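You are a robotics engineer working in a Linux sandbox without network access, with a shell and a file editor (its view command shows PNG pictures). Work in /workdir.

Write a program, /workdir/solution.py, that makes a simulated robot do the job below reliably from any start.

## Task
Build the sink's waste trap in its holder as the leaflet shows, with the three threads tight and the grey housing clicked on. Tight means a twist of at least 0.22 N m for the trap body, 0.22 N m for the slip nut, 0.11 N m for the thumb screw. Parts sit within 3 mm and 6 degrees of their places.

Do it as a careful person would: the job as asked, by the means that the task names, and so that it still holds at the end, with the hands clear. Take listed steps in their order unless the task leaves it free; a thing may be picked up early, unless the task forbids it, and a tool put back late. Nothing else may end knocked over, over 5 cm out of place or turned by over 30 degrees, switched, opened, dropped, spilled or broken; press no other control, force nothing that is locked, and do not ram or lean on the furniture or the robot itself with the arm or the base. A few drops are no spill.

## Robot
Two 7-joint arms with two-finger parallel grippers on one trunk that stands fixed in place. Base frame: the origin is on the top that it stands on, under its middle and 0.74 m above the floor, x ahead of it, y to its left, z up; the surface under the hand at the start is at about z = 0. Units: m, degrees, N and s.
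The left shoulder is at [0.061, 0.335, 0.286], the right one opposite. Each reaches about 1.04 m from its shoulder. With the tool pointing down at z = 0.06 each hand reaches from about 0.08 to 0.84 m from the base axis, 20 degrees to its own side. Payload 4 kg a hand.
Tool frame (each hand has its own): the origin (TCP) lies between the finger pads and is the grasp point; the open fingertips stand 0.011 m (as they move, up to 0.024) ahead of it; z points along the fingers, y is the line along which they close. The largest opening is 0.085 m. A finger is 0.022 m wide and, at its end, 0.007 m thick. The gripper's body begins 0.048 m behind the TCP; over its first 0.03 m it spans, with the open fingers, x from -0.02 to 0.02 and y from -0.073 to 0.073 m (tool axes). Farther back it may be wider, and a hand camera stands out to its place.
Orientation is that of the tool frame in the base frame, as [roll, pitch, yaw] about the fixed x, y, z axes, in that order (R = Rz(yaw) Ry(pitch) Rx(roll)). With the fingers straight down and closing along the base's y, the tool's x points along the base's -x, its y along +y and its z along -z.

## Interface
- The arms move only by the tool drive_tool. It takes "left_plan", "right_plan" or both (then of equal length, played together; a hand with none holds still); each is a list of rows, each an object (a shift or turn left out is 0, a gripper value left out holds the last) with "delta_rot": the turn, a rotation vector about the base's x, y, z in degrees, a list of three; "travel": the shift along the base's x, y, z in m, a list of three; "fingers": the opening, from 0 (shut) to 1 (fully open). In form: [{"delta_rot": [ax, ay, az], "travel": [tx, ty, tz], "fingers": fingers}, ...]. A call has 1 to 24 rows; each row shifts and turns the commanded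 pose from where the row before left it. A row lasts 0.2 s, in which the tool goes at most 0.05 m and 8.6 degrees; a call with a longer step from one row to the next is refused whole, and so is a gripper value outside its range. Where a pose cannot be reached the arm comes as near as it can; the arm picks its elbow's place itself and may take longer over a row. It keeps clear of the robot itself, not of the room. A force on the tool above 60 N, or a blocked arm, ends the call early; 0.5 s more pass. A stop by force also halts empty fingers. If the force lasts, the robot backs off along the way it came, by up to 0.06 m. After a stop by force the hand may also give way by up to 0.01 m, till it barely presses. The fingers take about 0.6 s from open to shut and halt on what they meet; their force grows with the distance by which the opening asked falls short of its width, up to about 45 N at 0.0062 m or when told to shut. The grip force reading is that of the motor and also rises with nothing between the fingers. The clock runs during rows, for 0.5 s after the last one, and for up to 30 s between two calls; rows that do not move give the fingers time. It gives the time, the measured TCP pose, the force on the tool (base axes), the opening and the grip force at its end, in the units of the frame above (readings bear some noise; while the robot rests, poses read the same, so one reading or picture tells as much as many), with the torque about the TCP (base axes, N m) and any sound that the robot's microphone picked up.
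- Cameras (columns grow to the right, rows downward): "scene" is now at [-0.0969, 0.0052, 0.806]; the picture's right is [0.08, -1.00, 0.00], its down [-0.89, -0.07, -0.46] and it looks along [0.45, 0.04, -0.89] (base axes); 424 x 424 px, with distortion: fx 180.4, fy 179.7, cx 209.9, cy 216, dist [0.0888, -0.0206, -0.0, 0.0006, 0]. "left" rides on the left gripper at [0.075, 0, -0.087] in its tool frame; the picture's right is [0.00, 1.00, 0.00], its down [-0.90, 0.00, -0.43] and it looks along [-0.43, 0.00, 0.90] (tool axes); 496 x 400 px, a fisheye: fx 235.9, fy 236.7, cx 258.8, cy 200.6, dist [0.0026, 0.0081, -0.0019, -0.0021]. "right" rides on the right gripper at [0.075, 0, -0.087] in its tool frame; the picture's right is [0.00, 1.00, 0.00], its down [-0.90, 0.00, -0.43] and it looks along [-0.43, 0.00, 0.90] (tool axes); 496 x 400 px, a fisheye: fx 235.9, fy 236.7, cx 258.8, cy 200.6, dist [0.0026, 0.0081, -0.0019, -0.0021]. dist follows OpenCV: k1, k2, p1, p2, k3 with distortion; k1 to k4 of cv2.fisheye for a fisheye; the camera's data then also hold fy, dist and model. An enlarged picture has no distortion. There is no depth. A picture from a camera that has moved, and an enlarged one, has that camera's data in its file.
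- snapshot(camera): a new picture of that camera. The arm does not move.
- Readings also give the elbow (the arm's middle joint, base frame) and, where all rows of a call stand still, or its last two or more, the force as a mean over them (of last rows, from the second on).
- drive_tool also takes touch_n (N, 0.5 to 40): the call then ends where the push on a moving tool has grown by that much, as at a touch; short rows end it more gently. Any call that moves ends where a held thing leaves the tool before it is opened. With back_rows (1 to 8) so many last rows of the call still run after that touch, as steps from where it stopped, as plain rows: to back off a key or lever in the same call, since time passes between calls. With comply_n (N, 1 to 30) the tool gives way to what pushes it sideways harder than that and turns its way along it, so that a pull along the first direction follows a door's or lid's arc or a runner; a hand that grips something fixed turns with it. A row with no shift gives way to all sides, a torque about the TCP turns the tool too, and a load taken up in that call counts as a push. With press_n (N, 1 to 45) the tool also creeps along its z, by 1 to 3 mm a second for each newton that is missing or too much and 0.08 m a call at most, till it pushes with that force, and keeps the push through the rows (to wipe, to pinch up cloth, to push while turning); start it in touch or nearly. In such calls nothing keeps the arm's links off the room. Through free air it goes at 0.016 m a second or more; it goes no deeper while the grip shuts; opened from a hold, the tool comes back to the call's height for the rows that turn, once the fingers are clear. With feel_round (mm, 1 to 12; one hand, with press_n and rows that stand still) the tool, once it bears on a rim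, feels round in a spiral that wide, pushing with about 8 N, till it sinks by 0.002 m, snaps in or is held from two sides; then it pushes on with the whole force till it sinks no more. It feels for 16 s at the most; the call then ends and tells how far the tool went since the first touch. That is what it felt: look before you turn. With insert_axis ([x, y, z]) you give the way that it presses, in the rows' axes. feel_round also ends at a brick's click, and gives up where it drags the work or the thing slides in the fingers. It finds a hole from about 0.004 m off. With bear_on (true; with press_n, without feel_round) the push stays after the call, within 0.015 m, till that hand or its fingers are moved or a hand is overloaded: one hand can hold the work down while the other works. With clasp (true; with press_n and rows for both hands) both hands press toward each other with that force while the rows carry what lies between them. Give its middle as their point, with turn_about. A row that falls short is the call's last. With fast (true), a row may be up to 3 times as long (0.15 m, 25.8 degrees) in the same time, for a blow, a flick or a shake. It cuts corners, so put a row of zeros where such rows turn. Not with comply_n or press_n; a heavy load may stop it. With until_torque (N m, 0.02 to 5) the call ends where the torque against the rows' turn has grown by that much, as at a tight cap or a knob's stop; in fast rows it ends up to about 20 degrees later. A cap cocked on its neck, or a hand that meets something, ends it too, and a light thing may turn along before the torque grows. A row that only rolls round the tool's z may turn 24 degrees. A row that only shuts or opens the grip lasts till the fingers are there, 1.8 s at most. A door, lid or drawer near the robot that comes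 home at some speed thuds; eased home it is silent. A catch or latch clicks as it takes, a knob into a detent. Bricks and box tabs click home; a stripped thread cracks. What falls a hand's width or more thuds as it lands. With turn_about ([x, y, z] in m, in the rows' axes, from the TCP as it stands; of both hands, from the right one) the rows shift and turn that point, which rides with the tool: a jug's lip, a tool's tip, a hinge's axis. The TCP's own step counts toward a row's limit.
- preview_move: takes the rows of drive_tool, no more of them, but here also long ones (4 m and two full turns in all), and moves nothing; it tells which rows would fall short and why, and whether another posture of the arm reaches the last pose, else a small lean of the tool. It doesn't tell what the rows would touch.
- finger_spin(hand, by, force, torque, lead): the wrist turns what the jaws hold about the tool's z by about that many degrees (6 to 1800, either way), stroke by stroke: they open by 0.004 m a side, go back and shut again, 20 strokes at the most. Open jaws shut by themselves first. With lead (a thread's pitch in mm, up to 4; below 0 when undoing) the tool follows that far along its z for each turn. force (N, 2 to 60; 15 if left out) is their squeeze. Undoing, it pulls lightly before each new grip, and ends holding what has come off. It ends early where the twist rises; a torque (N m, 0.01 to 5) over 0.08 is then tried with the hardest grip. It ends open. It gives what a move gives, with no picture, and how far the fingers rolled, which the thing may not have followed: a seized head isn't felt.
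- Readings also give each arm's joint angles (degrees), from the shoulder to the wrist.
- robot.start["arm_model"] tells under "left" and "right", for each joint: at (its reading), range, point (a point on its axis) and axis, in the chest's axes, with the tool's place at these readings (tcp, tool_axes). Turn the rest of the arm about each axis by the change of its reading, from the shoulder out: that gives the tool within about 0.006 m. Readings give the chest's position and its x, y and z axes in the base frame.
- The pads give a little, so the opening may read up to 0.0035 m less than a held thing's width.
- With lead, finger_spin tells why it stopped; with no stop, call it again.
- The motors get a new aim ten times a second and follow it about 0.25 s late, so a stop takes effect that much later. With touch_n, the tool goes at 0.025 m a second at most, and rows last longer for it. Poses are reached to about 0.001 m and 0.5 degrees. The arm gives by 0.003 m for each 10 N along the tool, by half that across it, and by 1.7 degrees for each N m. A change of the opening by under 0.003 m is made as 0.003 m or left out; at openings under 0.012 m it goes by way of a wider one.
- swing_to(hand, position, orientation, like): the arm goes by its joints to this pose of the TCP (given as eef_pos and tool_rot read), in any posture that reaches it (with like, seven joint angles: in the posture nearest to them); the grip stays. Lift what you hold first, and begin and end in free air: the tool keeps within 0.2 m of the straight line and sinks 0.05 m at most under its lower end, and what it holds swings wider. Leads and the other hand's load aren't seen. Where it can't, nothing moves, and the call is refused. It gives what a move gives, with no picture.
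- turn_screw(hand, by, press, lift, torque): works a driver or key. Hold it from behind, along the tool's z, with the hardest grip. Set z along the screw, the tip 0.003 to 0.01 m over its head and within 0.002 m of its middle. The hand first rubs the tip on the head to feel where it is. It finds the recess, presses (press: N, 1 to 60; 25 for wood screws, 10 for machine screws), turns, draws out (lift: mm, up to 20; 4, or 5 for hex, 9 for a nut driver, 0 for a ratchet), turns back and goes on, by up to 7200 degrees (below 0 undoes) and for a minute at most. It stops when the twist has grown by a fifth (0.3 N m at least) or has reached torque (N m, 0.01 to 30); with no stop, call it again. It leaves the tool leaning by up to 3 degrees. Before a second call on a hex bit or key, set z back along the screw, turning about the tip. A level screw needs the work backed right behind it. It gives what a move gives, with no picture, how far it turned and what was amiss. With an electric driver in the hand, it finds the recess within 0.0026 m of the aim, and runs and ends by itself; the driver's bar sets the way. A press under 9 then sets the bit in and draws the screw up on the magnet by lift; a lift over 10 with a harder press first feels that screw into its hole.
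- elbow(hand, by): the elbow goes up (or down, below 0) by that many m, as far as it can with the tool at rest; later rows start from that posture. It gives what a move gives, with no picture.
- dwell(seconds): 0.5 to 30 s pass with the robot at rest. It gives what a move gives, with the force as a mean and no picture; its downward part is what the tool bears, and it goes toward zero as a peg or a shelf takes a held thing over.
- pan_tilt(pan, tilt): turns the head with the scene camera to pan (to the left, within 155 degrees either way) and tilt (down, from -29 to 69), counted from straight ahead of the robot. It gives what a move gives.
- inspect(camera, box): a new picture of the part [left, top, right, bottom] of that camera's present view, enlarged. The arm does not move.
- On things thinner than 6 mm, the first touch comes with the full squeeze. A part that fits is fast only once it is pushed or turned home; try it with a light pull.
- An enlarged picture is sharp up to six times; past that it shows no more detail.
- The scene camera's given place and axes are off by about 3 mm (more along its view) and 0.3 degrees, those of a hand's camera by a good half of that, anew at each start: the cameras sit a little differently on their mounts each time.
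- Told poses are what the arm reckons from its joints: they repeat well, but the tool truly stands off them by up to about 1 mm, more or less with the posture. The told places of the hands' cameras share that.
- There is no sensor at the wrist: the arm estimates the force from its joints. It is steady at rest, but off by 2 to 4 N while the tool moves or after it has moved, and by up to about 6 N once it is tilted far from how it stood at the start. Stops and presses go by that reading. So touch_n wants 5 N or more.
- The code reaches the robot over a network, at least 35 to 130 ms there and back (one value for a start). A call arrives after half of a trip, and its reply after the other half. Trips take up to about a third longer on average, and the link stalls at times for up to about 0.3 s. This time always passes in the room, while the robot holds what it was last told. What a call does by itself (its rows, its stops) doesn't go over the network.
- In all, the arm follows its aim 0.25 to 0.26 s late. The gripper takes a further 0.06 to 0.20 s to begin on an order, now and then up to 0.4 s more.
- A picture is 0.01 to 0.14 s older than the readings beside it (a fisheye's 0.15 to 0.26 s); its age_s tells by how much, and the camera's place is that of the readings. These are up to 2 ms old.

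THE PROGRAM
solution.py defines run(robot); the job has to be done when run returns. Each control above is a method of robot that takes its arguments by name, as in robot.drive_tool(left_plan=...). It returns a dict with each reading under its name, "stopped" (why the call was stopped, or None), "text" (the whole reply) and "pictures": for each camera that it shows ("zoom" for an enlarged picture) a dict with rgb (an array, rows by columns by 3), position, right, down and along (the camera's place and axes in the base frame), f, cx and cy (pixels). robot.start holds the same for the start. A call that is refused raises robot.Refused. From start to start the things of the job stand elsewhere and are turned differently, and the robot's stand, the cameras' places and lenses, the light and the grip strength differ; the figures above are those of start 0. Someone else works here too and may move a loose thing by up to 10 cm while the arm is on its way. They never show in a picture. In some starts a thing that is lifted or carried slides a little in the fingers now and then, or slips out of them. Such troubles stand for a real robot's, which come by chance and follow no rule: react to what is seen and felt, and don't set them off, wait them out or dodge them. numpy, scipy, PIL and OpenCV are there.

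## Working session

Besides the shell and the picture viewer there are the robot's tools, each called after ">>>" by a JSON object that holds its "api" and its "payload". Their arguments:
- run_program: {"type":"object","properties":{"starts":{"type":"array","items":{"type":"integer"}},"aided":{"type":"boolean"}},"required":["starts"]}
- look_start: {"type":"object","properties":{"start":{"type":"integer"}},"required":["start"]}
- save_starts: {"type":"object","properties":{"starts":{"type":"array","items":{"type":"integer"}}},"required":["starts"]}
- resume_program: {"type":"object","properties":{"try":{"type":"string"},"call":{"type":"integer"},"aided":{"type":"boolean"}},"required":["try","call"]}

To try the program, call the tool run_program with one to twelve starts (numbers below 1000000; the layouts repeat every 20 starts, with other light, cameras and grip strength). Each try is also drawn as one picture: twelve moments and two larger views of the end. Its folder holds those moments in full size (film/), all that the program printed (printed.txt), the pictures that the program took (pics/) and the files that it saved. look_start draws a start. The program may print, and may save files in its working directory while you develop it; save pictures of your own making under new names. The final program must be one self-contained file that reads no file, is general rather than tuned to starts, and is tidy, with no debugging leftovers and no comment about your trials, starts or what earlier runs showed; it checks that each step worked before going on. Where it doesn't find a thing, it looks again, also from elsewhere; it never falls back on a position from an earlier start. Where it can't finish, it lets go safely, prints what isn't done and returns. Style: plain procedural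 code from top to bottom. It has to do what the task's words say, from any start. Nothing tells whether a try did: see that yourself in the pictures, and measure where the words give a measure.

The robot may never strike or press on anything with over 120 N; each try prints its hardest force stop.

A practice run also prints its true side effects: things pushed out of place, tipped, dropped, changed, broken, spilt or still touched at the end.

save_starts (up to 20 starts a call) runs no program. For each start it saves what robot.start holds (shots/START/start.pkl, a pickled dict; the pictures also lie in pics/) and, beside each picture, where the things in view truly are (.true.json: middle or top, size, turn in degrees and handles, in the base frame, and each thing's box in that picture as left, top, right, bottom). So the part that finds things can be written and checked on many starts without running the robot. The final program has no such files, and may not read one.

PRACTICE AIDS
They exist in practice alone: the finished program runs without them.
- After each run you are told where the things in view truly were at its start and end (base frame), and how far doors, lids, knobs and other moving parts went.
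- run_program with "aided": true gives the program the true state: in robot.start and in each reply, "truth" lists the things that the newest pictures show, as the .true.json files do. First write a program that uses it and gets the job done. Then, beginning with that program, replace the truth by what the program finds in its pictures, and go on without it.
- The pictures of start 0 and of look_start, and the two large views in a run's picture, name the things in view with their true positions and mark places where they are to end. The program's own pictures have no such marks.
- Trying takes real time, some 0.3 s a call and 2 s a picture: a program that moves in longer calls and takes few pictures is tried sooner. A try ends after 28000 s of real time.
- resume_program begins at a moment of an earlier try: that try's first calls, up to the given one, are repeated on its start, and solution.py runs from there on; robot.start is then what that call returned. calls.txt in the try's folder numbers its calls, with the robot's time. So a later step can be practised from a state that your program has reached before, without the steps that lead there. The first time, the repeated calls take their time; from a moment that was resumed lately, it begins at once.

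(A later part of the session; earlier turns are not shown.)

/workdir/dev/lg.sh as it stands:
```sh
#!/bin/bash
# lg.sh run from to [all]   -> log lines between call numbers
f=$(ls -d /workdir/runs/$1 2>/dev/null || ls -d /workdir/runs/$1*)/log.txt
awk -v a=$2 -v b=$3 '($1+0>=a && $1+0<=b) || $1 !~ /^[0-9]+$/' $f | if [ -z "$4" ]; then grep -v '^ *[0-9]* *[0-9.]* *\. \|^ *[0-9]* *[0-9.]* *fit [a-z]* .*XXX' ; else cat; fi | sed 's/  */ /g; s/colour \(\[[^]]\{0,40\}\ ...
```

```bash
cd /workdir; wc -l dev/p?.py solution.py; cd dev; W=220 ./lg.sh 040 346 999 | head -150
```

```text
   317 dev/p1.py
   264 dev/p2.py
   126 dev/p3.py
   336 dev/p4.py
   360 dev/p5.py
   306 dev/p6.py
   320 dev/p7.py
  2163 solution.py
  4192 total
 346 702.9 resumed /workdir/runs/039_start1/job_0346_washer.pkl
 346 702.9 > install washer
 346 702.9 > stand_over_trap washer
 348 711.6 > look_in_trap left washer
 349 711.6 fit washer q=0.86 [347.1 151.5 185.5] tilt 20.8 yaw 1 | TRUE [347.0 151.0 189.0] tilt 18 yaw -89.0 z [178.0 199.0] err [-1.0 0.3 -0.6]
 349 711.6 < look_in_trap [347.1 151.5 185.5] tilt 20.8 yaw 1 col [0.08, 0.08, 0.12, 0.07, 0.09, 0.1, 0.12,
 349 711.6 > pick_up washer left lean 21 w 3.8 room 25.0
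 352 727.9 > look_in_trap left washer
 353 727.9 fit washer q=0.82 [346.5 150.8 185.9] tilt 17.2 yaw -1 | TRUE [347.0 151.0 189.0] tilt 18 yaw -89.0 z [178.0 199.0] err [-1.4 0.2 -0.2]
 353 727.9 < look_in_trap [346.5 150.8 185.9] tilt 17.2 yaw -1 col [0.06, 0.09, 0.08, 0.09, 0.12, 0.14, 0.12
 359 737.9 !! pick_up: the fingers did not get hold of the washer [0.06, 0.09, 0.08, 0.09, 0.12, 0.14, 0.12, 0.15, 0.19, 0.23, 0.26, 0.26, 0.25, 0.29, 0.4, 0.41, 0.33, 0.33, 0.26, 0.13, 0.37, 0.35, 0.38, 0.37, 0.39, 0.51
 359 737.9 !! install: the fingers did not get hold of the washer [0.06, 0.09, 0.08, 0.09, 0.12, 0.14, 0.12, 0.15, 0.19, 0.23, 0.26, 0.26, 0.25, 0.29, 0.4, 0.41, 0.33, 0.33, 0.26, 0.13, 0.37, 0.35, 0.38, 0.37, 0.39, 0.51
 359 737.9 > withdraw 
 361 742.2 > install washer
 361 742.2 > stand_over_trap washer
 363 756.8 > look_in_trap left washer
 364 756.8 fit washer q=0.84 [346.4 150.5 143.7] tilt 3.7 yaw -0 | TRUE [348.0 150.0 146.0] tilt 0 yaw -92.0 z [143.0 149.0] err [-1.7 0.4 0.7]
 364 756.8 < look_in_trap [346.4 150.5 143.7] tilt 3.7 yaw -0 col [0.41, 0.41, 0.43, 0.33, 0.25, 0.2, 0.21,
 364 756.8 > install nut
 364 756.8 > pick_up nut left lean 0 w 50.0 room 23.8
 367 764.2 > look_at left nut
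 368 764.2 fit nut q=0.73 [247.7 592.9 0.0] tilt 0.0 yaw 0 | TRUE [248.0 593.0 12.0] tilt 0 yaw -29.0 z [0.0 24.0] err [-0.3 -0.1 0.1]
 368 764.2 < look_at [247.7 592.9 0.0] tilt 0.0 yaw 0 col [0.58
 375 775.6 > set_in nut left lean 0 w 50.0 room 23.8
 375 775.6 > line_up nut left lean 0 w 50.0 room 23.8
 379 782.9 held nut q=0.73 [348.4 150.7 218.7] tilt 0.4 yaw 0 moved [0.9 0.7 0.3] | TRUE [349.0 151.0 230.0] tilt 0 yaw -30.0 z [218.0 243.0] err [-0.5 -0.3 0.8]
 383 786.2 held nut q=0.75 [346.7 150.1 205.5] tilt 0.1 yaw 0 moved [0.0 -0.2 -0.0] | TRUE [347.0 150.0 217.0] tilt 0 yaw -30.0 z [205.0 230.0] err [-0.3 0.1 0.6]
 386 791.0 > lower nut left lean 1 w 50.0 room 23.8 
 388 799.3 < lower 135.1 
 388 799.3 > let_go left 
 390 802.4 > look_in_trap left nut
 391 802.4 fit nut q=0.55 [347.0 150.2 134.7] tilt 0.0 yaw 0 | TRUE [348.0 150.0 147.0] tilt 0 yaw -30.0 z [135.0 159.0] err [-1.0 0.2 -0.2]
 391 802.4 < look_in_trap [347.0 150.2 134.7] tilt 0.0 yaw 0 col [0.37, 0.35, 0.35, 0.34, 0.38, 0.36, 0.37
 391 802.4 > tighten nut
 391 802.4 > grip_in_trap nut 
 394 806.1 > look_in_trap left nut
 395 806.1 fit nut q=0.55 [347.0 150.3 134.2] tilt 0.0 yaw 0 | TRUE [348.0 150.0 147.0] tilt 0 yaw -30.0 z [135.0 159.0] err [-1.0 0.3 -0.7]
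 395 806.1 < look_in_trap [347.0 150.3 134.2] tilt 0.0 yaw 0 col [0.4, 0.39, 0.39, 0.42, 0.42, 0.45, 0.39,
 404 921.5 > look_in_trap left nut
 405 921.5 fit nut q=0.48 [347.0 150.1 128.1] tilt 0.0 yaw 0 | TRUE [348.0 150.0 141.0] tilt 0 yaw -51.0 z [129.0 153.0] err [-1.0 0.1 -0.8]
 405 921.5 < look_in_trap [347.0 150.1 128.1] tilt 0.0 yaw 0 col [0.69, 0.67, 0.61, 0.59, 0.52, 0.48, 0.52
 405 921.5 > install housing
 405 921.5 > pick_up housing right lean 15 w 57.8 room 25.0
 416 945.8 > look_at right housing
 417 945.8 fit housing q=0.85 [165.5 339.9 0.0] tilt 0.0 yaw 0 | TRUE [165.0 340.0 23.0] tilt 0 yaw -47.0 z [0.0 46.0] err [0.5 -0.1 0.0]
 417 945.8 < look_at [165.5 339.9 0.0] tilt 0.0 yaw 0 col [0.41
 424 957.0 > set_in housing right lean 15 w 57.8 room 25.0
 424 957.0 > line_up housing right lean 15 w 57.8 room 25.0
 428 961.0 held housing q=0.82 [346.3 149.8 218.6] tilt 0.2 yaw -0 moved [-0.6 -0.2 -0.0] | TRUE [347.0 150.0 241.0] tilt 0 yaw -47.0 z [219.0 264.0] err [-0.6 -0.2 0.6]
 432 964.5 held housing q=0.82 [347.5 150.9 205.1] tilt 0.3 yaw -0 moved [0.0 0.2 0.3] | TRUE [348.0 151.0 228.0] tilt 0 yaw -47.0 z [205.0 251.0] err [-0.6 -0.0 0.1]
 437 972.1 > lower housing right lean 15 w 57.8 room 25.0 
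 438 975.3 < lower 176.6 
 438 975.3 > let_go right 
 440 978.6 > look_in_trap right housing
 441 978.6 fit housing q=0.83 [348.1 149.5 176.5] tilt 0.0 yaw 0 | TRUE [348.0 150.0 199.0] tilt 0 yaw -47.0 z [176.0 222.0] err [0.1 -0.5 0.5]
 441 978.6 < look_in_trap [348.1 149.5 176.5] tilt 0.0 yaw 0 col [0.37, 0.4, 0.35, 0.28, 0.34, 0.25, 0.25,
 441 978.6 > click_housing 
 441 978.6 > grip_in_trap housing
 444 984.7 > look_in_trap right housing
 445 984.7 fit housing q=0.87 [348.3 149.5 176.9] tilt 0.0 yaw 0 | TRUE [348.0 150.0 199.0] tilt 0 yaw -47.0 z [176.0 222.0] err [0.3 -0.5 0.9]
 445 984.7 < look_in_trap [348.3 149.5 176.9] tilt 0.0 yaw 0 col [0.32, 0.38, 0.41, 0.33, 0.32, 0.3, 0.29,
 453 1000.3 > look_in_trap right housing
 454 1000.3 fit housing q=0.86 [347.5 150.1 175.0] tilt 0.0 yaw 0 | TRUE [348.0 150.0 198.0] tilt 0 yaw -52.0 z [175.0 221.0] err [-0.5 0.1 -0.0]
 454 1000.3 < look_in_trap [347.5 150.1 175.0] tilt 0.0 yaw 0 col [0.33, 0.35, 0.3, 0.21, 0.24, 0.19, 0.16,
 454 1000.3 > install gasket
 454 1000.3 > pick_up gasket left lean 0 w 5.8 room 25.0
 460 1017.1 > look_at left gasket
 461 1017.1 fit gasket q=0.83 [469.9 335.0 9.0] tilt 0.0 yaw 0 | TRUE [471.0 335.0 11.0] tilt 0 yaw -83.0 z [9.0 14.0] err [-1.1 0.0 0.3]
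 461 1017.1 < look_at [469.9 335.0 9.0] tilt 0.0 yaw 0 col [0.6
 468 1028.3 > set_in gasket left lean 0 w 5.8 room 25.0
 468 1028.3 > line_up gasket left lean 0 w 5.8 room 25.0
 473 1035.0 held gasket q=0.61 [347.4 150.1 245.9] tilt 1.2 yaw -0 moved [-0.1 0.0 -0.5] | TRUE [348.0 150.0 249.0] tilt 3 yaw -84.0 z [246.0 253.0] err [-0.6 0.1 -0.8]
 477 1038.2 held gasket q=0.54 [347.6 149.6 233.7] tilt 1.4 yaw -0 moved [-0.1 -0.0 0.6] | TRUE [348.0 149.0 237.0] tilt 3 yaw -84.0 z [232.0 241.0] err [-0.3 0.6 -1.0]
 483 1046.5 > let_go left 
 485 1049.8 > look_in_trap left gasket
 486 1049.8 fit gasket q=0.80 [346.2 149.8 218.7] tilt 3.1 yaw -0 | TRUE [347.0 149.0 221.0] tilt 3 yaw -88.0 z [216.0 225.0] err [-0.9 0.7 -0.0]
 486 1049.8 < look_in_trap [346.2 149.8 218.7] tilt 3.1 yaw -0 col [0.55, 0.53, 0.47, 0.36, 0.4, 0.37, 0.42,
 486 1049.8 !! install: the gasket sits too high [0.55, 0.53, 0.47, 0.36, 0.4, 0.37, 0.42, 0.43, 0.6, 0.48, 0.45, 0.42, 0.48, 0.54, 0.54, 0.52]
 486 1049.8 > withdraw 
 488 1054.1 > install gasket
 488 1054.1 > pick_up gasket left lean 3 w 5.8 room 25.0
 491 1059.4 > look_in_trap left gasket
 492 1059.4 fit gasket q=0.83 [346.4 149.7 218.5] tilt 3.0 yaw -0 | TRUE [347.0 149.0 221.0] tilt 3 yaw -88.0 z [216.0 225.0] err [-0.7 0.7 -0.2]
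 492 1059.4 < look_in_trap [346.4 149.7 218.5] tilt 3.0 yaw -0 col [0.48, 0.49, 0.47, 0.36, 0.41, 0.4, 0.34,
 501 1074.9 > set_in gasket left lean 0 w 5.8 room 25.0
 501 1074.9 > line_up gasket left lean 0 w 5.8 room 25.0
 504 1077.1 held gasket q=0.46 [347.6 150.5 246.6] tilt 8.4 yaw -0 moved [0.0 0.4 0.6] | TRUE [348.0 151.0 249.0] tilt 3 yaw -86.0 z [244.0 253.0] err [-0.4 -0.9 -0.1]
 508 1082.2 held gasket q=0.40 [348.4 150.0 234.9] tilt 2.4 yaw -0 moved [-0.1 0.2 0.7] | TRUE [349.0 151.0 236.0] tilt 6 yaw -86.0 z [231.0 241.0] err [-0.5 -1.1 1.2]
 514 1090.4 > let_go left 
 516 1093.5 > look_in_trap left gasket
 517 1093.5 fit gasket q=0.81 [349.0 149.6 213.9] tilt 1.9 yaw -1 | TRUE [349.0 150.0 219.0] tilt 0 yaw -85.0 z [217.0 222.0] err [-0.1 -0.4 -2.8]
 517 1093.5 < look_in_trap [349.0 149.6 213.9] tilt 1.9 yaw -1 col [0.45, 0.44, 0.42, 0.33, 0.41, 0.44, 0.48
 517 1093.5 > install strainer
 517 1093.5 > pick_up strainer right lean 0 w 58.8 room 25.0
 525 1116.1 > look_at right strainer
 526 1116.1 fit strainer q=0.84 [153.3 179.8 0.0] tilt 0.0 yaw 0 | TRUE [154.0 180.0 6.0] tilt 0 yaw -53.0 z [0.0 12.0] err [-0.7 -0.2 0.0]
 526 1116.1 < look_at [153.3 179.8 0.0] tilt 0.0 yaw 0 col [0.78
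 531 1124.6 > set_in strainer right lean 0 w 58.8 room 25.0
 531 1124.6 > line_up strainer right lean 0 w 58.8 room 25.0
 535 1129.3 held strainer q=0.87 [347.7 149.4 247.2] tilt 0.2 yaw -0 moved [0.1 -0.4 -0.1] | TRUE [348.0 150.0 253.0] tilt 0 yaw -53.0 z [247.0 259.0] err [-0.3 -0.6 0.3]
 539 1132.6 held strainer q=0.87 [347.2 150.5 234.0] tilt 0.2 yaw -0 moved [0.5 -0.1 -0.0] | TRUE [347.0 151.0 240.0] tilt 0 yaw -53.0 z [234.0 246.0] err [0.1 -0.5 0.1]
 544 1140.1 > lower strainer right lean 0 w 58.8 room 25.0 
 545 1142.5 < lower 213.7 
 545 1142.5 > let_go right 
 547 1145.8 > look_in_trap right strainer
 548 1145.8 fit strainer q=0.87 [348.8 150.5 212.8] tilt 0.0 yaw 0 | TRUE [349.0 151.0 219.0] tilt 0 yaw -53.0 z [213.0 225.0] err [-0.2 -0.5 -0.1]
 548 1145.8 < look_in_trap [348.8 150.5 212.8] tilt 0.0 yaw 0 col [0.68, 0.72, 0.69, 0.72, 0.72, 0.67
 548 1145.8 > install screw
 548 1145.8 > regrip screw
 548 1145.8 > pick_up screw left lean 45 w 20.2 room 19.7
 555 1166.2 > look_at left screw
 556 1166.2 fit screw q=0.68 [328.3 59.5 10.1] tilt 90.0 yaw -132 | TRUE [316.0 43.0 10.0] tilt 90 yaw 48.0 z [0.0 20.0] err [-1.4 1.2 0.1]
 556 1166.2 < look_at [328.3 59.5 10.1] tilt 90.0 yaw -132 col [0.51
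 563 1177.2 > put_down left
 567 1194.3 > look_at left block
 568 1194.3 fit block q=0.32 [287.1 464.5 0.0] tilt 0.0 yaw 0 | TRUE [288.0 465.0 11.0] tilt 0 yaw -90.0 z [0.0 22.0] err [-0.9 -0.5 0.0]
 568 1194.3 !! look_at: the block is not where it was seen 
 568 1194.3 !! put_down: the block is not where it was seen 
 568 1194.3 !! regrip: the block is not where it was seen 
 568 1194.3 !! install: the block is not where it was seen 
 568 1194.3 > withdraw 
 568 1194.3 > install screw
 568 1194.3 > put_down left
 568 1194.3 > survey 
 579 1203.1 missing ['block']
 579 1203.1 > look_down 
 579 1203.1 > look_down 
 579 1203.1 > look_down 
 584 1215.7 missing ['block']
 584 1215.7 > look_down 
 588 1223.1 found block [296.9 455.3 0.0] tilt 0.0 yaw -8
 588 1223.1 missing []
 592 1240.0 > look_at left block
 593 1240.0 fit block q=0.42 [287.2 465.6 0.0] tilt 0.0 yaw 1 | TRUE [288.0 465.0 11.0] tilt 0 yaw -90.0 z [0.0 22.0] err [-0.8 0.6 0.0]
 593 1240.0 < look_at [287.2 465.6 0.0] tilt 0.0 yaw 1 col [0.21
 594 1240.0 held screw q=0.85 [292.1 460.5 54.6] tilt 7.6 yaw 120 moved [-4.8 5.2 -1.3] | TRUE [297.0 456.0 76.0] tilt 1 yaw -62.0 z [56.0 97.0] err [-3.1 2.5 -1.1]
 602 1260.2 > let_go left
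 604 1263.8 > look_at left screw
 605 1263.8 fit screw q=0.78 [294.6 462.9 6.0] tilt 0.0 yaw 120 | TRUE [295.0 463.0 27.0] tilt 0 yaw -63.0 z [6.0 47.0] err [-0.4 -0.1 -0.5]
 605 1263.8 < look_at [294.6 462.9 6.0] tilt 0.0 yaw 120 col [0.75
 605 1263.8 > pick_up screw left lean 0 w 20.2 room 7.6
 608 1277.5 > look_at left screw
 609 1277.5 fit screw q=0.72 [294.5 462.9 6.0] tilt 0.0 yaw 120 | TRUE [295.0 463.0 27.0] tilt 0 yaw -63.0 z [6.0 47.0] err [-0.5 -0.1 -0.5]
 609 1277.5 < look_at [294.5 462.9 6.0] tilt 0.0 yaw 120 col [0.17
 614 1286.0 > set_in screw left lean 0 w 20.2 room 7.6
 614 1286.0 > line_up screw left lean 0 w 20.2 room 7.6
 618 1292.1 held screw q=0.82 [347.0 150.4 249.5] tilt 0.3 yaw 120 moved [0.1 0.3 -0.8] | TRUE [348.0 150.0 271.0] tilt 0 yaw -63.0 z [250.0 291.0] err [-0.9 0.4 -1.0]
 622 1295.8 held screw q=0.83 [348.2 151.1 227.7] tilt 0.3 yaw 120 moved [-0.1 0.2 -0.5] | TRUE [349.0 151.0 249.0] tilt 0 yaw -63.0 z [229.0 270.0] err [-0.8 0.1 -0.8]
 623 1297.6 > lower screw left lean 0 w 20.2 room 7.6 
 624 1300.3 < lower 204.3 
```

```bash
cd /workdir/dev; cat p1.py p2.py
```

```text
"""Builds the waste trap in its holder, in the order of the leaflet.

Every part is a solid of revolution whose edges are fitted to the pictures: first in the
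head camera, then from straight above in a hand camera, and again while it is held.
Lengths are in m and angles in degrees; the parts' profiles are in mm.
"""
import warnings
from contextlib import suppress

import cv2
import numpy as np
from scipy import ndimage
from scipy.spatial.transform import Rotation

HANDS = ('left', 'right')
SIDE = {'left': 1, 'right': -1}
X, Y, Z = np.eye(3)
MM = 0.001

job = {}
warnings.filterwarnings('ignore', message='Gimbal lock')


class Setback(Exception):
    """A move or a step did not come off."""


# ---------------------------------------------------------------- poses

def turn(axis, degrees=1.0):
    return Rotation.from_rotvec(np.asarray(axis, float) * degrees, degrees=True).as_matrix()


def unit(v):
    return v / (np.linalg.norm(v, axis=-1, keepdims=True) + 1e-12)


def norm(v):
    return float(np.linalg.norm(v))


def wrap(angle, period=360.0):
    return (angle + period / 2) % period - period / 2


def heading(v):
    return float(np.degrees(np.arctan2(v[1], v[0])))


def angle_between(a, b):
    return float(np.degrees(np.arccos(np.clip(unit(a) @ unit(b), -1, 1))))


def frame(position=(0, 0, 0), axes=np.eye(3)):
    pose = np.eye(4)
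    pose[:3, :3], pose[:3, 3] = axes, position
    return pose


def apply(pose, points):
    return np.asarray(points) @ pose[:3, :3].T + pose[:3, 3]


def shifted(pose, shift):
    return frame(pose[:3, 3] + shift, pose[:3, :3])


def inverse(pose):
    return frame(-pose[:3, :3].T @ pose[:3, 3], pose[:3, :3].T)


def aligning(a, b):
    """The smallest turn that takes direction a to direction b."""
    return turn(unit(np.cross(a, b)), angle_between(a, b))


def downward(yaw, pitch=0.0):
    """Tool axes with the fingers down, leaning by pitch to the camera's side."""
    return turn(Z, yaw) @ turn(Y, -pitch) @ np.diag([-1.0, 1.0, -1.0])


# ---------------------------------------------------------------- the robot's body

UPPER_ARM, FOREARM, WRIST = 0.4208, 0.3143, 0.3096
JOINT_LIMITS = np.array([168, 120, 168, 143, 168, 112, 166])
CAMERA_MOUNT = np.array([0.075, 0.0, -0.087])


def shoulder(hand):
    return np.array([0.06, 0.33 * SIDE[hand], 0.2857])


def joint_signs(hand):
    s = SIDE[hand]
    return np.array([-s, 1, s, 1, s, 1, s])


def about_z(degrees):
    c, s = np.cos(np.radians(degrees)), np.sin(np.radians(degrees))
    return np.array([[c, -s, 0], [s, c, 0], [0, 0, 1]])


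def about_y(degrees):
    c, s = np.cos(np.radians(degrees)), np.sin(np.radians(degrees))
    return np.array([[c, 0, s], [0, 1, 0], [-s, 0, c]])


def forward(hand, joints):
    """Elbow, wrist and tool pose at these joint angles."""
    a = joints * joint_signs(hand)
    upper = about_z(a[0]) @ about_y(a[1]) @ about_z(a[2])
    lower = upper @ about_y(a[3])
    axes = lower @ about_z(a[4]) @ about_y(a[5]) @ about_z(a[6] + 180)
    elbow = shoulder(hand) + UPPER_ARM * upper[:, 2]
    wrist = elbow + FOREARM * lower[:, 2]
    return elbow, wrist, frame(wrist + WRIST * axes[:, 2], axes)


def ball_joint(axes):
    """Both sets of z-y-z angles that give these axes."""
    first = heading(axes[:, 2])
    bend = angle_between(axes[:, 2], Z)
    last = heading((about_y(-bend) @ about_z(-first) @ axes)[:, 0])
    return np.array([first, bend, last]), wrap(np.array([first + 180, -bend, last + 180]))


def solve_arm(hand, pose, swivel=0.0, near=None):
    """Joint angles for a tool pose, the elbow swivelled from straight up; None if out of reach."""
    reach = pose[:3, 3] - WRIST * pose[:3, 2] - shoulder(hand)
    cosine = (reach @ reach - UPPER_ARM ** 2 - FOREARM ** 2) / (2 * UPPER_ARM * FOREARM)
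    if not -1 < cosine < 0.96:
        return None
    bend = np.degrees(np.arccos(cosine))
    lead = heading([UPPER_ARM + FOREARM * cosine, FOREARM * np.sqrt(1 - cosine ** 2)])
    upper = about_z(heading(reach)) @ about_y(angle_between(reach, Z) - lead)
    if swivel:
        upper = turn(unit(reach), swivel) @ upper
    rest = (upper @ about_y(bend)).T @ pose[:3, :3] @ about_z(180)
    near = np.zeros(7) if near is None else near
    options = [np.r_[a, bend, ball_joint(rest)[0]] * joint_signs(hand) for a in ball_joint(upper)]
    options = [q for q in options if (np.abs(q) < JOINT_LIMITS).all()]
    weights = np.array([0.5, 1, 2, 1, 2, 1, 0.5])
    return min(options, key=lambda q: weights @ np.abs(q - near), default=None)


def tip_reach(width):
    """How far the fingertips stand ahead of the TCP at this opening."""
    return 0.011 + 0.93 * (np.sqrt(0.05715 ** 2 - (width / 2 - 0.005) ** 2) - 0.043)


def gripper_balls(width):
    """The gripper with its cameras as balls (x, y, z, radius) in the tool's frame."""
    tip, half = tip_reach(width), width / 2
    balls = [(0, 0, -z, 0.039) for z in (0.125, 0.15, 0.175)]
    balls += [(0, y, -z, 0.021) for y in (-0.02, 0, 0.02) for z in (0.071, 0.09)]
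    balls += [(0.082, 0, -0.099, 0.019), (0.055, 0, -0.112, 0.010)]
    balls += [(-0.040, y, -z, 0.016) for y in (-0.007, 0.007) for z in (0.094, 0.11)]
    balls += [(0.062, y, -0.15, 0.021) for y in (-0.028, 0, 0.028)]
    for s in (-1, 1):
        for x in (-0.0075, 0, 0.0075):
            balls += [(x, s * (half + 0.004), tip - 0.004, 0.004)]
        for x in (-0.0045, 0.0045):
            balls += [(x, s * (half + 0.007), tip - z, 0.007) for z in (0.013, 0.023, 0.033)]
        knuckle = np.array([0, s * (half + 0.021), tip - 0.052, 0.013])
        hinge = np.array([0, s * 0.058, -0.068 - 0.2 * width, 0.013])
        balls += [knuckle + (hinge - knuckle) * k for k in (0, 0.33, 0.67, 1)]
        balls += [(0, s * (half + 0.006), tip - 0.048, 0.010)]
    return np.array(balls, float)


def placed(pose, balls):
    return np.c_[apply(pose, balls[:, :3]), balls[:, 3]]


def rod(a, b, radius):
    count = int(norm(np.subtract(b, a)) / (0.7 * radius)) + 2
    return np.c_[np.linspace(a, b, count), np.full(count, radius)]


def arm_balls(hand, joints):
    elbow, wrist, tool = forward(hand, joints)
    start = shoulder(hand) + 0.3 * (elbow - shoulder(hand))
    return np.vstack([rod(start, elbow, 0.062), rod(elbow, wrist, 0.055),
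                      rod(wrist, apply(tool, [0, 0, -0.2]), 0.045)])


def fixed_posts():
    """The arms' bases and the head's pole as upright cylinders (x, y, radius, bottom, top)."""
    posts = [(0.06, y, 0.048, 0, 0.34) for y in (0.33, -0.33)]
    posts += [(0, 0, 0.052, 0, 0.046), (0, 0, 0.04, 0, 0.15)]
    posts += [(0.061, y, 0.015, 0.089, 0.108) for y in (-0.016, 0, 0.016)]
    posts += [(x, 0, 0.031, 0.089, 0.108) for x in (0.04, -0.05, -0.09)]
    posts += [(0.025 - 0.2 * z, 0, 0.036, z - 0.05, z + 0.05) for z in np.arange(0.16, 0.7, 0.1)]
    return np.array(posts + [(-0.11, 0, 0.07, 0.7, 0.92)])


def gap_to_posts(balls, posts):
    low, high = balls[:, :3].min(0) - 0.1, balls[:, :3].max(0) + 0.1
    reach = posts[:, 2:3]
    posts = posts[((posts[:, :2] + reach > low[:2]) & (posts[:, :2] - reach < high[:2])).all(1) & (posts[:, 4] > low[2])]
    if not len(posts):
        return 0.04
    side = np.hypot(balls[:, :1] - posts[:, 0], balls[:, 1:2] - posts[:, 1]) - posts[:, 2]
    over = np.maximum(balls[:, 2:3] - posts[:, 4], posts[:, 3] - balls[:, 2:3])
    apart = np.hypot(np.maximum(side, 0), np.maximum(over, 0)) + np.minimum(np.maximum(side, over), 0)
    return float((apart - balls[:, 3:4]).min())


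def gap_to_balls(a, b):
    return float((np.linalg.norm(a[:, None, :3] - b[:, :3], axis=2) - a[:, 3:4] - b[:, 3]).min())


def other(hand):
    return HANDS[hand == 'left']


def body_balls(hand):
    """One arm with its gripper as it stands."""
    return np.vstack([arm_balls(hand, joints_of(hand)),
                      placed(tool_of(hand), gripper_balls(width_of(hand)))])


def arm_gap(hand, joints, tool_balls, posts, idle):
    """The room that a posture leaves to the things, the table, the idle arm and its own upper arm."""
    arm = arm_balls(hand, joints)
    elbow, _, tool = forward(hand, joints)
    ends = placed(tool, tool_balls)
    own = SIDE[hand] * posts[:, 1] == 0.33
    bulky = np.vstack([arm, ends[tool_balls[:, 2] < -0.06]])
    return min(gap_to_posts(ends, posts), gap_to_posts(arm, posts[~own]) - 0.005,
               gap_to_posts(arm[len(arm) // 2:], posts[own]) - 0.005,
               gap_to_balls(bulky, idle) - 0.02, (bulky[:, 2] - bulky[:, 3]).min(),
               gap_to_balls(ends, rod(shoulder(hand), elbow, 0.06)) - 0.005)


# ---------------------------------------------------------------- readings and moves

def act(name, **arguments):
    try:
        reply = getattr(job['robot'], name)(**arguments)
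    except job['robot'].Refused as reason:
        raise Setback(f'{name} was refused: {reason}')
    job['now'] = {**job['now'], **reply}
    return reply


def tool_of(hand):
    now = job['now']
    axes = Rotation.from_euler('xyz', now[hand + '_tool_rot'], degrees=True).as_matrix()
    return frame(now[hand + '_eef_pos'], axes)


def joints_of(hand):
    return np.array(job['now'][hand + '_joint angles'], float)


def width_of(hand):
    return job['now'][hand + '_gripper_width']


def force_on(hand):
    return np.array(job['now'][hand + '_wrist_force'])


def drive(hand, rows, **options):
    return act('drive_tool', **{hand + '_plan': rows}, **options)


def move(hand, pose, step=0.03, rest=0, **options):
    """Goes to a pose in a straight line; gives the reason if it was stopped."""
    now = tool_of(hand)
    shift = pose[:3, 3] - now[:3, 3]
    twist = Rotation.from_matrix(pose[:3, :3] @ now[:3, :3].T).as_rotvec(degrees=True)
    count = int(max(norm(shift) / step, norm(twist) / 7)) + 1
    rows = [{'travel': (shift / count).tolist(), 'delta_rot': (twist / count).tolist()}] * count
    rows += [{'travel': [0, 0, 0]}] * rest
    for first in range(0, len(rows), 24):
        stopped = drive(hand, rows[first:first + 24], **options)['stopped']
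        if stopped:
            return stopped
    return None


def settle(hand, pose, within=0.35 * MM, step=0.02):
    """Goes to a pose in free air and corrects until the reading agrees."""
    free = force_on(hand)
    for _ in range(5):
        now = tool_of(hand)
        error = pose[:3, 3] - now[:3, 3]
        if norm(error * [1, 1, 0.5]) < within and norm(pose[:3, :3] - now[:3, :3]) < 0.01:
            return
        aim = shifted(pose, -0.3 * error) if norm(error) < 1.5 * MM else pose
        stopped = move(hand, aim, step, rest=3)
        if stopped:
            raise Setback(f'the hand was stopped: {stopped}')
        if norm(force_on(hand) - free) > 7:
            break
    if norm(pose[:3, 3] - tool_of(hand)[:3, 3]) > 3 * MM:
        raise Setback('the hand did not get to its place')


def set_fingers(hand, width):
    drive(hand, [{'fingers': float(np.clip(width / 0.085, 0, 1))}])


def swing(hand, joints, pose=None):
    """Goes to a posture by the joints; gives whether the robot took the order."""
    pose = forward(hand, joints)[2] if pose is None else pose
    angles = Rotation.from_matrix(pose[:3, :3]).as_euler('xyz', degrees=True)
    try:
        reply = act('swing_to', hand=hand, position=pose[:3, 3].tolist(),
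                    orientation=angles.tolist(), like=joints.tolist())
    except Setback:
        return False
    if reply['stopped']:
        raise Setback(f"the arm was stopped: {reply['stopped']}")
    return True

# ---------------------------------------------------------------- pictures

def view_of(picture, camera):
    """A picture with its camera's pose, corrected by what is known of the mount."""
    told = frame(picture['position'], np.array([picture[k] for k in ('right', 'down', 'along')], float).T)
    told[:3, :3] = Rotation.from_matrix(told[:3, :3]).as_matrix()
    return {'told': told, 'pose': told @ job['mount'][camera], 'camera': camera,
            'f': np.array([picture['f'], picture.get('fy', picture['f'])], float),
            'middle': np.array([picture['cx'], picture['cy']], float),
            'model': picture.get('model'), 'dist': picture.get('dist'),
            'rgb': np.asarray(picture['rgb'], np.float32)}


def project(view, points):
    local = (points - view['pose'][:3, 3]) @ view['pose'][:3, :3]
    flat, depth, k = local[..., :2], local[..., 2:], view['dist']
    if view['model'] == 'fisheye':
        spread = np.linalg.norm(flat, axis=-1, keepdims=True) + 1e-12
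        a = np.arctan2(spread, depth)
        flat = flat / spread * a * (1 + k[0] * a ** 2 + k[1] * a ** 4 + k[2] * a ** 6 + k[3] * a ** 8)
    else:
        flat = flat / np.maximum(depth, 1e-3)
        if k is not None:
            r2 = np.minimum((flat ** 2).sum(-1, keepdims=True), 3.0)
            flat = flat * (1 + k[0] * r2 + k[1] * r2 ** 2)
    return view['middle'] + view['f'] * flat


def in_picture(view, pixels, margin=2):
    height, width = view['rgb'].shape[:2]
    return ((pixels >= margin) & (pixels < (width - 1 - margin, height - 1 - margin))).all(-1)


def sample(image, pixels):
    flat = pixels.reshape(-1, 2).astype(np.float32)
    padded = np.resize(flat, (len(flat) // 1000 + 1, 1000, 2))
    values = cv2.remap(image, padded, None, cv2.INTER_LINEAR, borderMode=cv2.BORDER_REPLICATE)
    return values.reshape(-1, *image.shape[2:])[:len(flat)].reshape(*pixels.shape[:-1], *image.shape[2:])


def pixels_per_mm(view, point):
    return view['f'][0] * MM / max(0.02, (point - view['pose'][:3, 3]) @ view['pose'][:3, 2])


def snapshot(camera):
    return view_of(act('snapshot', camera=camera)['pictures'][camera], camera)


def enlarge(camera, points, wide=None):
    """An enlarged picture that holds these points."""
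    if wide is None:
        wide = job['lens'][camera]
        wide = dict(wide, pose=tool_of(camera) @ wide['on_tool'] @ job['mount'][camera])
    pixels = project(wide, np.asarray(points))
    size = np.array(wide['rgb'].shape[1::-1])
    half = min(max(np.ptp(pixels, axis=0).max() / 2, size[0] / 12), size.min() / 2 - 1)
    middle = np.clip((pixels.min(0) + pixels.max(0)) / 2, half, size - 1 - half)
    box = [int(round(v)) for v in (*(middle - half), *(middle + half))]
    return view_of(act('inspect', camera=camera, box=box)['pictures']['zoom'], camera)


def around(point, radius):
    return np.asarray(point) + radius * np.vstack([np.eye(3), -np.eye(3)])


# ---------------------------------------------------------------- edges of the parts

def solid(profile, faint=(), pose=np.eye(4)):
    """A solid of revolution from its (radius, height) corners, counter-clockwise, in mm."""
    corners = np.array(profile, float)
    cells = np.zeros((int(corners[:, 1].max() * 5) + 4, int(corners[:, 0].max() * 5) + 4), np.uint8)
    cv2.fillPoly(cells, [np.round(corners * 5).astype(np.int32)], 1, offset=(0, 1))
    cells = cv2.erode(cells, cv2.getStructuringElement(cv2.MORPH_CROSS, (5, 5)))
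    rims = [c * MM for i, c in enumerate(corners) if i not in faint and c[0] > 0]
    return {'corners': corners * MM, 'cells': cells.astype(bool), 'rims': rims, 'pose': pose}


def within_solid(body, points):
    column = (np.hypot(points[..., 0], points[..., 1]) * 5000 + 0.5).astype(int)
    row = (points[..., 2] * 5000 + 1.5).astype(int)
    rows, columns = body['cells'].shape
    return body['cells'][np.clip(row, 0, rows - 1), np.minimum(column, columns - 1)]


def ring_points(radius, height, count):
    a = np.arange(count) * 2 * np.pi / count
    return (np.c_[radius * np.cos(a), radius * np.sin(a), np.full(count, height)],
            np.c_[-np.sin(a), np.cos(a), np.zeros(count)])


def line_points(a, b, spacing):
    count = int(norm(b - a) / spacing) + 1
    share = (np.arange(count)[:, None] + 0.5) / count
    return a + share * (b - a), np.tile(unit(b - a), (count, 1))


def solid_edges(body, eye, spacing):
    """Points and directions along a solid's rims and along its outline as seen from eye."""
    edges = [ring_points(r, z, int(2 * np.pi * r / spacing) + 6) for r, z in body['rims']]
    for (r0, z0), (r1, z1) in zip(body['corners'], np.roll(body['corners'], -1, 0)):
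        if z1 - z0 < 2 * MM or min(r0, r1) == 0:
            continue
        cosine = (r0 + (r0 - r1) / (z1 - z0) * (z0 - eye[2])) / (norm(eye[:2]) + 1e-9)
        if abs(cosine) < 0.95:
            for side in (-1, 1):
                out = about_z(heading(eye) + side * np.degrees(np.arccos(cosine)))[:, 0]
                edges.append(line_points(r0 * out + z0 * Z, r1 * out + z1 * Z, spacing / 1.5))
    return edges


def finger_boxes(hand):
    """The fingers as boxes (pose, half sizes) that hide things from the cameras."""
    tool, half = tool_of(hand), width_of(hand) / 2
    tip = tip_reach(2 * half)
    boxes = [((0, s * (half + 0.007), tip - 0.022), (0.0112, 0.0072, 0.02)) for s in (-1, 1)]
    boxes += [((0, s * (half + 0.014), tip - 0.06), (0.014, 0.015, 0.018)) for s in (-1, 1)]
    boxes += [((0, 0, -0.07), (0.022, 0.05, 0.022))]
    return [(tool @ frame(middle), np.array(size)) for middle, size in boxes]


def unhidden(points, eye, things, boxes):
    """Which points can be seen from eye past these (name, pose) things and boxes."""
    seen = np.ones(len(points), bool)
    steps = np.r_[0.6:6:0.6, 6:110:1.5] * MM
    rays = points[:, None] + unit(eye - points)[:, None] * steps[:, None]
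    for name, pose in things:
        for body in SOLIDS[name]:
            seen &= ~within_solid(body, apply(inverse(pose @ body['pose']), rays)).any(1)
    for pose, size in boxes:
        start, end = apply(inverse(pose), points), apply(inverse(pose), eye)
        way = end - start + 1e-9
        near, far = (-size - start) / way, (size - start) / way
        enter, leave = np.minimum(near, far).max(1), np.maximum(near, far).min(1)
        seen &= ~((enter < leave) & (leave > 0) & (enter < 1))
    return seen


def visible_edges(view, name, pose, others=(), boxes=(), spacing=1.5 * MM):
    """The part's edges that the view shows, as points and directions in the part's frame."""
    eye = view['pose'][:3, 3]
    points, ways = [], []
    for body in SOLIDS[name]:
        for p, w in solid_edges(body, apply(inverse(pose @ body['pose']), eye), spacing):
            points.append(apply(body['pose'], p))
            ways.append(w @ body['pose'][:3, :3].T)
    for a, b in STRAIGHT_EDGES.get(name, ()):
        p, w = line_points(a, b, spacing)
        points.append(p)
        ways.append(w)
    points, ways = np.vstack(points), np.vstack(ways)
    world = apply(pose, points)
    seen = in_picture(view, project(view, world))
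    seen[seen] = unhidden(world[seen], eye, [(name, pose), *others], boxes)
    return points[seen], ways[seen]


def edge_normals(view, pose, points, ways):
    pixels = project(view, apply(pose, points))
    along = unit(project(view, apply(pose, points + 0.1 * MM * ways)) - pixels)
    return pixels, np.c_[-along[:, 1], along[:, 0]]


def gradients(view, blur):
    """Products of the picture's colour gradients, in units of their usual size."""
    blur = round(max(blur, 0.8) * 3) / 3
    if blur not in view:
        image = cv2.GaussianBlur(np.sqrt(view['rgb'] + 8), (0, 0), blur)
        gx, gy = cv2.Scharr(image, cv2.CV_32F, 1, 0), cv2.Scharr(image, cv2.CV_32F, 0, 1)
        products = np.dstack([(gx * gx).sum(2), (gx * gy).sum(2), (gy * gy).sum(2)])
        usual = np.percentile(products[::3, ::3, 0] + products[::3, ::3, 2], 40)
        view[blur] = products / np.float32(usual + (0.35 / blur) ** 2)
    return view[blur]


def edge_strength(products, pixels, normals):
    """How much more the picture changes across the given edges than along them."""
    xx, xy, yy = np.moveaxis(sample(products, pixels), -1, 0)
    nx, ny = normals[..., 0], normals[..., 1]
    across = np.maximum(xx * nx * nx + 2 * xy * nx * ny + yy * ny * ny, 0)
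    return np.maximum(np.sqrt(across) - 1.5 * np.sqrt(np.maximum(xx + yy - across, 0)), 0)


def best_shift(view, name, pose, shifts, blur, others=(), boxes=()):
    """The shifted pose whose edges match the picture best, and that match from 0 to 1."""
    points, ways = visible_edges(view, name, pose, others, boxes, 3 * MM)
    if len(points) < 12:
        return 0.0, pose
    normals = edge_normals(view, pose, points, ways)[1]
    products = gradients(view, blur * pixels_per_mm(view, pose[:3, 3]))
    pixels = project(view, apply(pose, points) + shifts[:, None])
    strength = edge_strength(products, pixels, normals) * in_picture(view, pixels)
    scores = (strength / (strength + 5)).mean(1)
    return float(scores.max()), shifted(pose, shifts[scores.argmax()])


def lattice(first, second, reach, step):
    """Shifts along two directions, up to reach."""
    a, b = np.meshgrid(*[np.arange(-int(reach / step), int(reach / step) + 1) * step] * 2)
    inside = np.hypot(a, b) <= reach * 1.05
    return a[inside][:, None] * first + b[inside][:, None] * second


def edge_peaks(view, pixels, normals, span, scale):
    """Along each normal, the offsets in pixels at which the picture has an edge, with weights."""
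    offsets = np.arange(-span, span + 0.1, 0.5)
    along = np.c_[normals[:, 1], -normals[:, 0]]
    products = gradients(view, 0.12 * scale)
    lines = pixels[:, None] + offsets[:, None] * normals[:, None]
    strength = np.mean([edge_strength(products, lines + s * scale * along[:, None], normals[:, None])
                        for s in (-0.4, 0, 0.4)], 0) * in_picture(view, lines)
    before, here, after = strength[:, :-2], strength[:, 1:-1], strength[:, 2:]
    peak = (here > before) & (here >= after) & (here > 1.2)
    exact = offsets[1:-1] + 0.25 * (after - before) / np.maximum(2 * here - before - after, 1e-6)
    weights = peak * here ** 2 / (here ** 2 + 25)
    best = np.argsort(-weights, axis=1)[:, :8]
    return np.take_along_axis(exact * peak, best, 1), np.take_along_axis(weights, best, 1)


def nudged(pose, change, pivot):
    """A pose shifted by change[:3] and turned by change[3:] about pivot."""
    axes = turn(change[3:])
    return frame(pivot + axes @ (pose[:3, 3] - pivot) + change[:3], axes @ pose[:3, :3])


def solve_edges(rates, offsets, weights, widths, stiffness):
    """The change of the unknowns that lays the edges on the peaks, from wide to narrow."""
    change = np.zeros(rates.shape[1])
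    for width in np.repeat(widths, 6, 0):
        miss = offsets - (rates @ change)[:, None]
        share = weights * np.exp(-0.5 * (miss / width[..., None]) ** 2)
        total = share.sum(1) + 1e-9
        trust = total / (total + 0.1) / width ** 2
        aim = (share * offsets).sum(1) / total
        change = np.linalg.solve(rates.T @ (rates * trust[:, None]) + stiffness, rates.T @ (trust * aim))
    return change, total / (total + 0.1)


def refine(view, name, pose, freedoms, others=(), boxes=(), slack=1.0):
    """Fits the pose to the edges along the given freedoms; gives the share that matched and the pose."""
    quality = 0.0
    for width in (slack, slack / 2.5, 0.25):
        points, ways = visible_edges(view, name, pose, others, boxes)
        if len(points) < 20:
            return 0.0, pose
        pivot = apply(pose, points.mean(0) * Z)
        scale = pixels_per_mm(view, pivot)
        pixels, normals = edge_normals(view, pose, points, ways)
        rates = np.array([((project(view, apply(nudged(pose, 0.1 * f, pivot), points)) - pixels)
                           * normals).sum(1) * 10 for f in freedoms]).T
        offsets, weights = edge_peaks(view, pixels, normals, max(3.0, (2.5 * width + 0.5) * scale), scale)
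        widths = np.maximum(np.geomspace(width, max(width / 2.5, 0.18), 4) * scale, 0.6)
        change, matched = solve_edges(rates, offsets, weights, widths, 0.5 * np.eye(len(freedoms)))
        pose, quality = nudged(pose, change @ np.array(freedoms), pivot), float(matched.mean())
    return quality, pose


def slides(*directions):
    return [np.r_[d * MM, 0, 0, 0] for d in directions]


def tilts(*axes):
    return [np.r_[0, 0, 0, a * 2.0] for a in axes]
```

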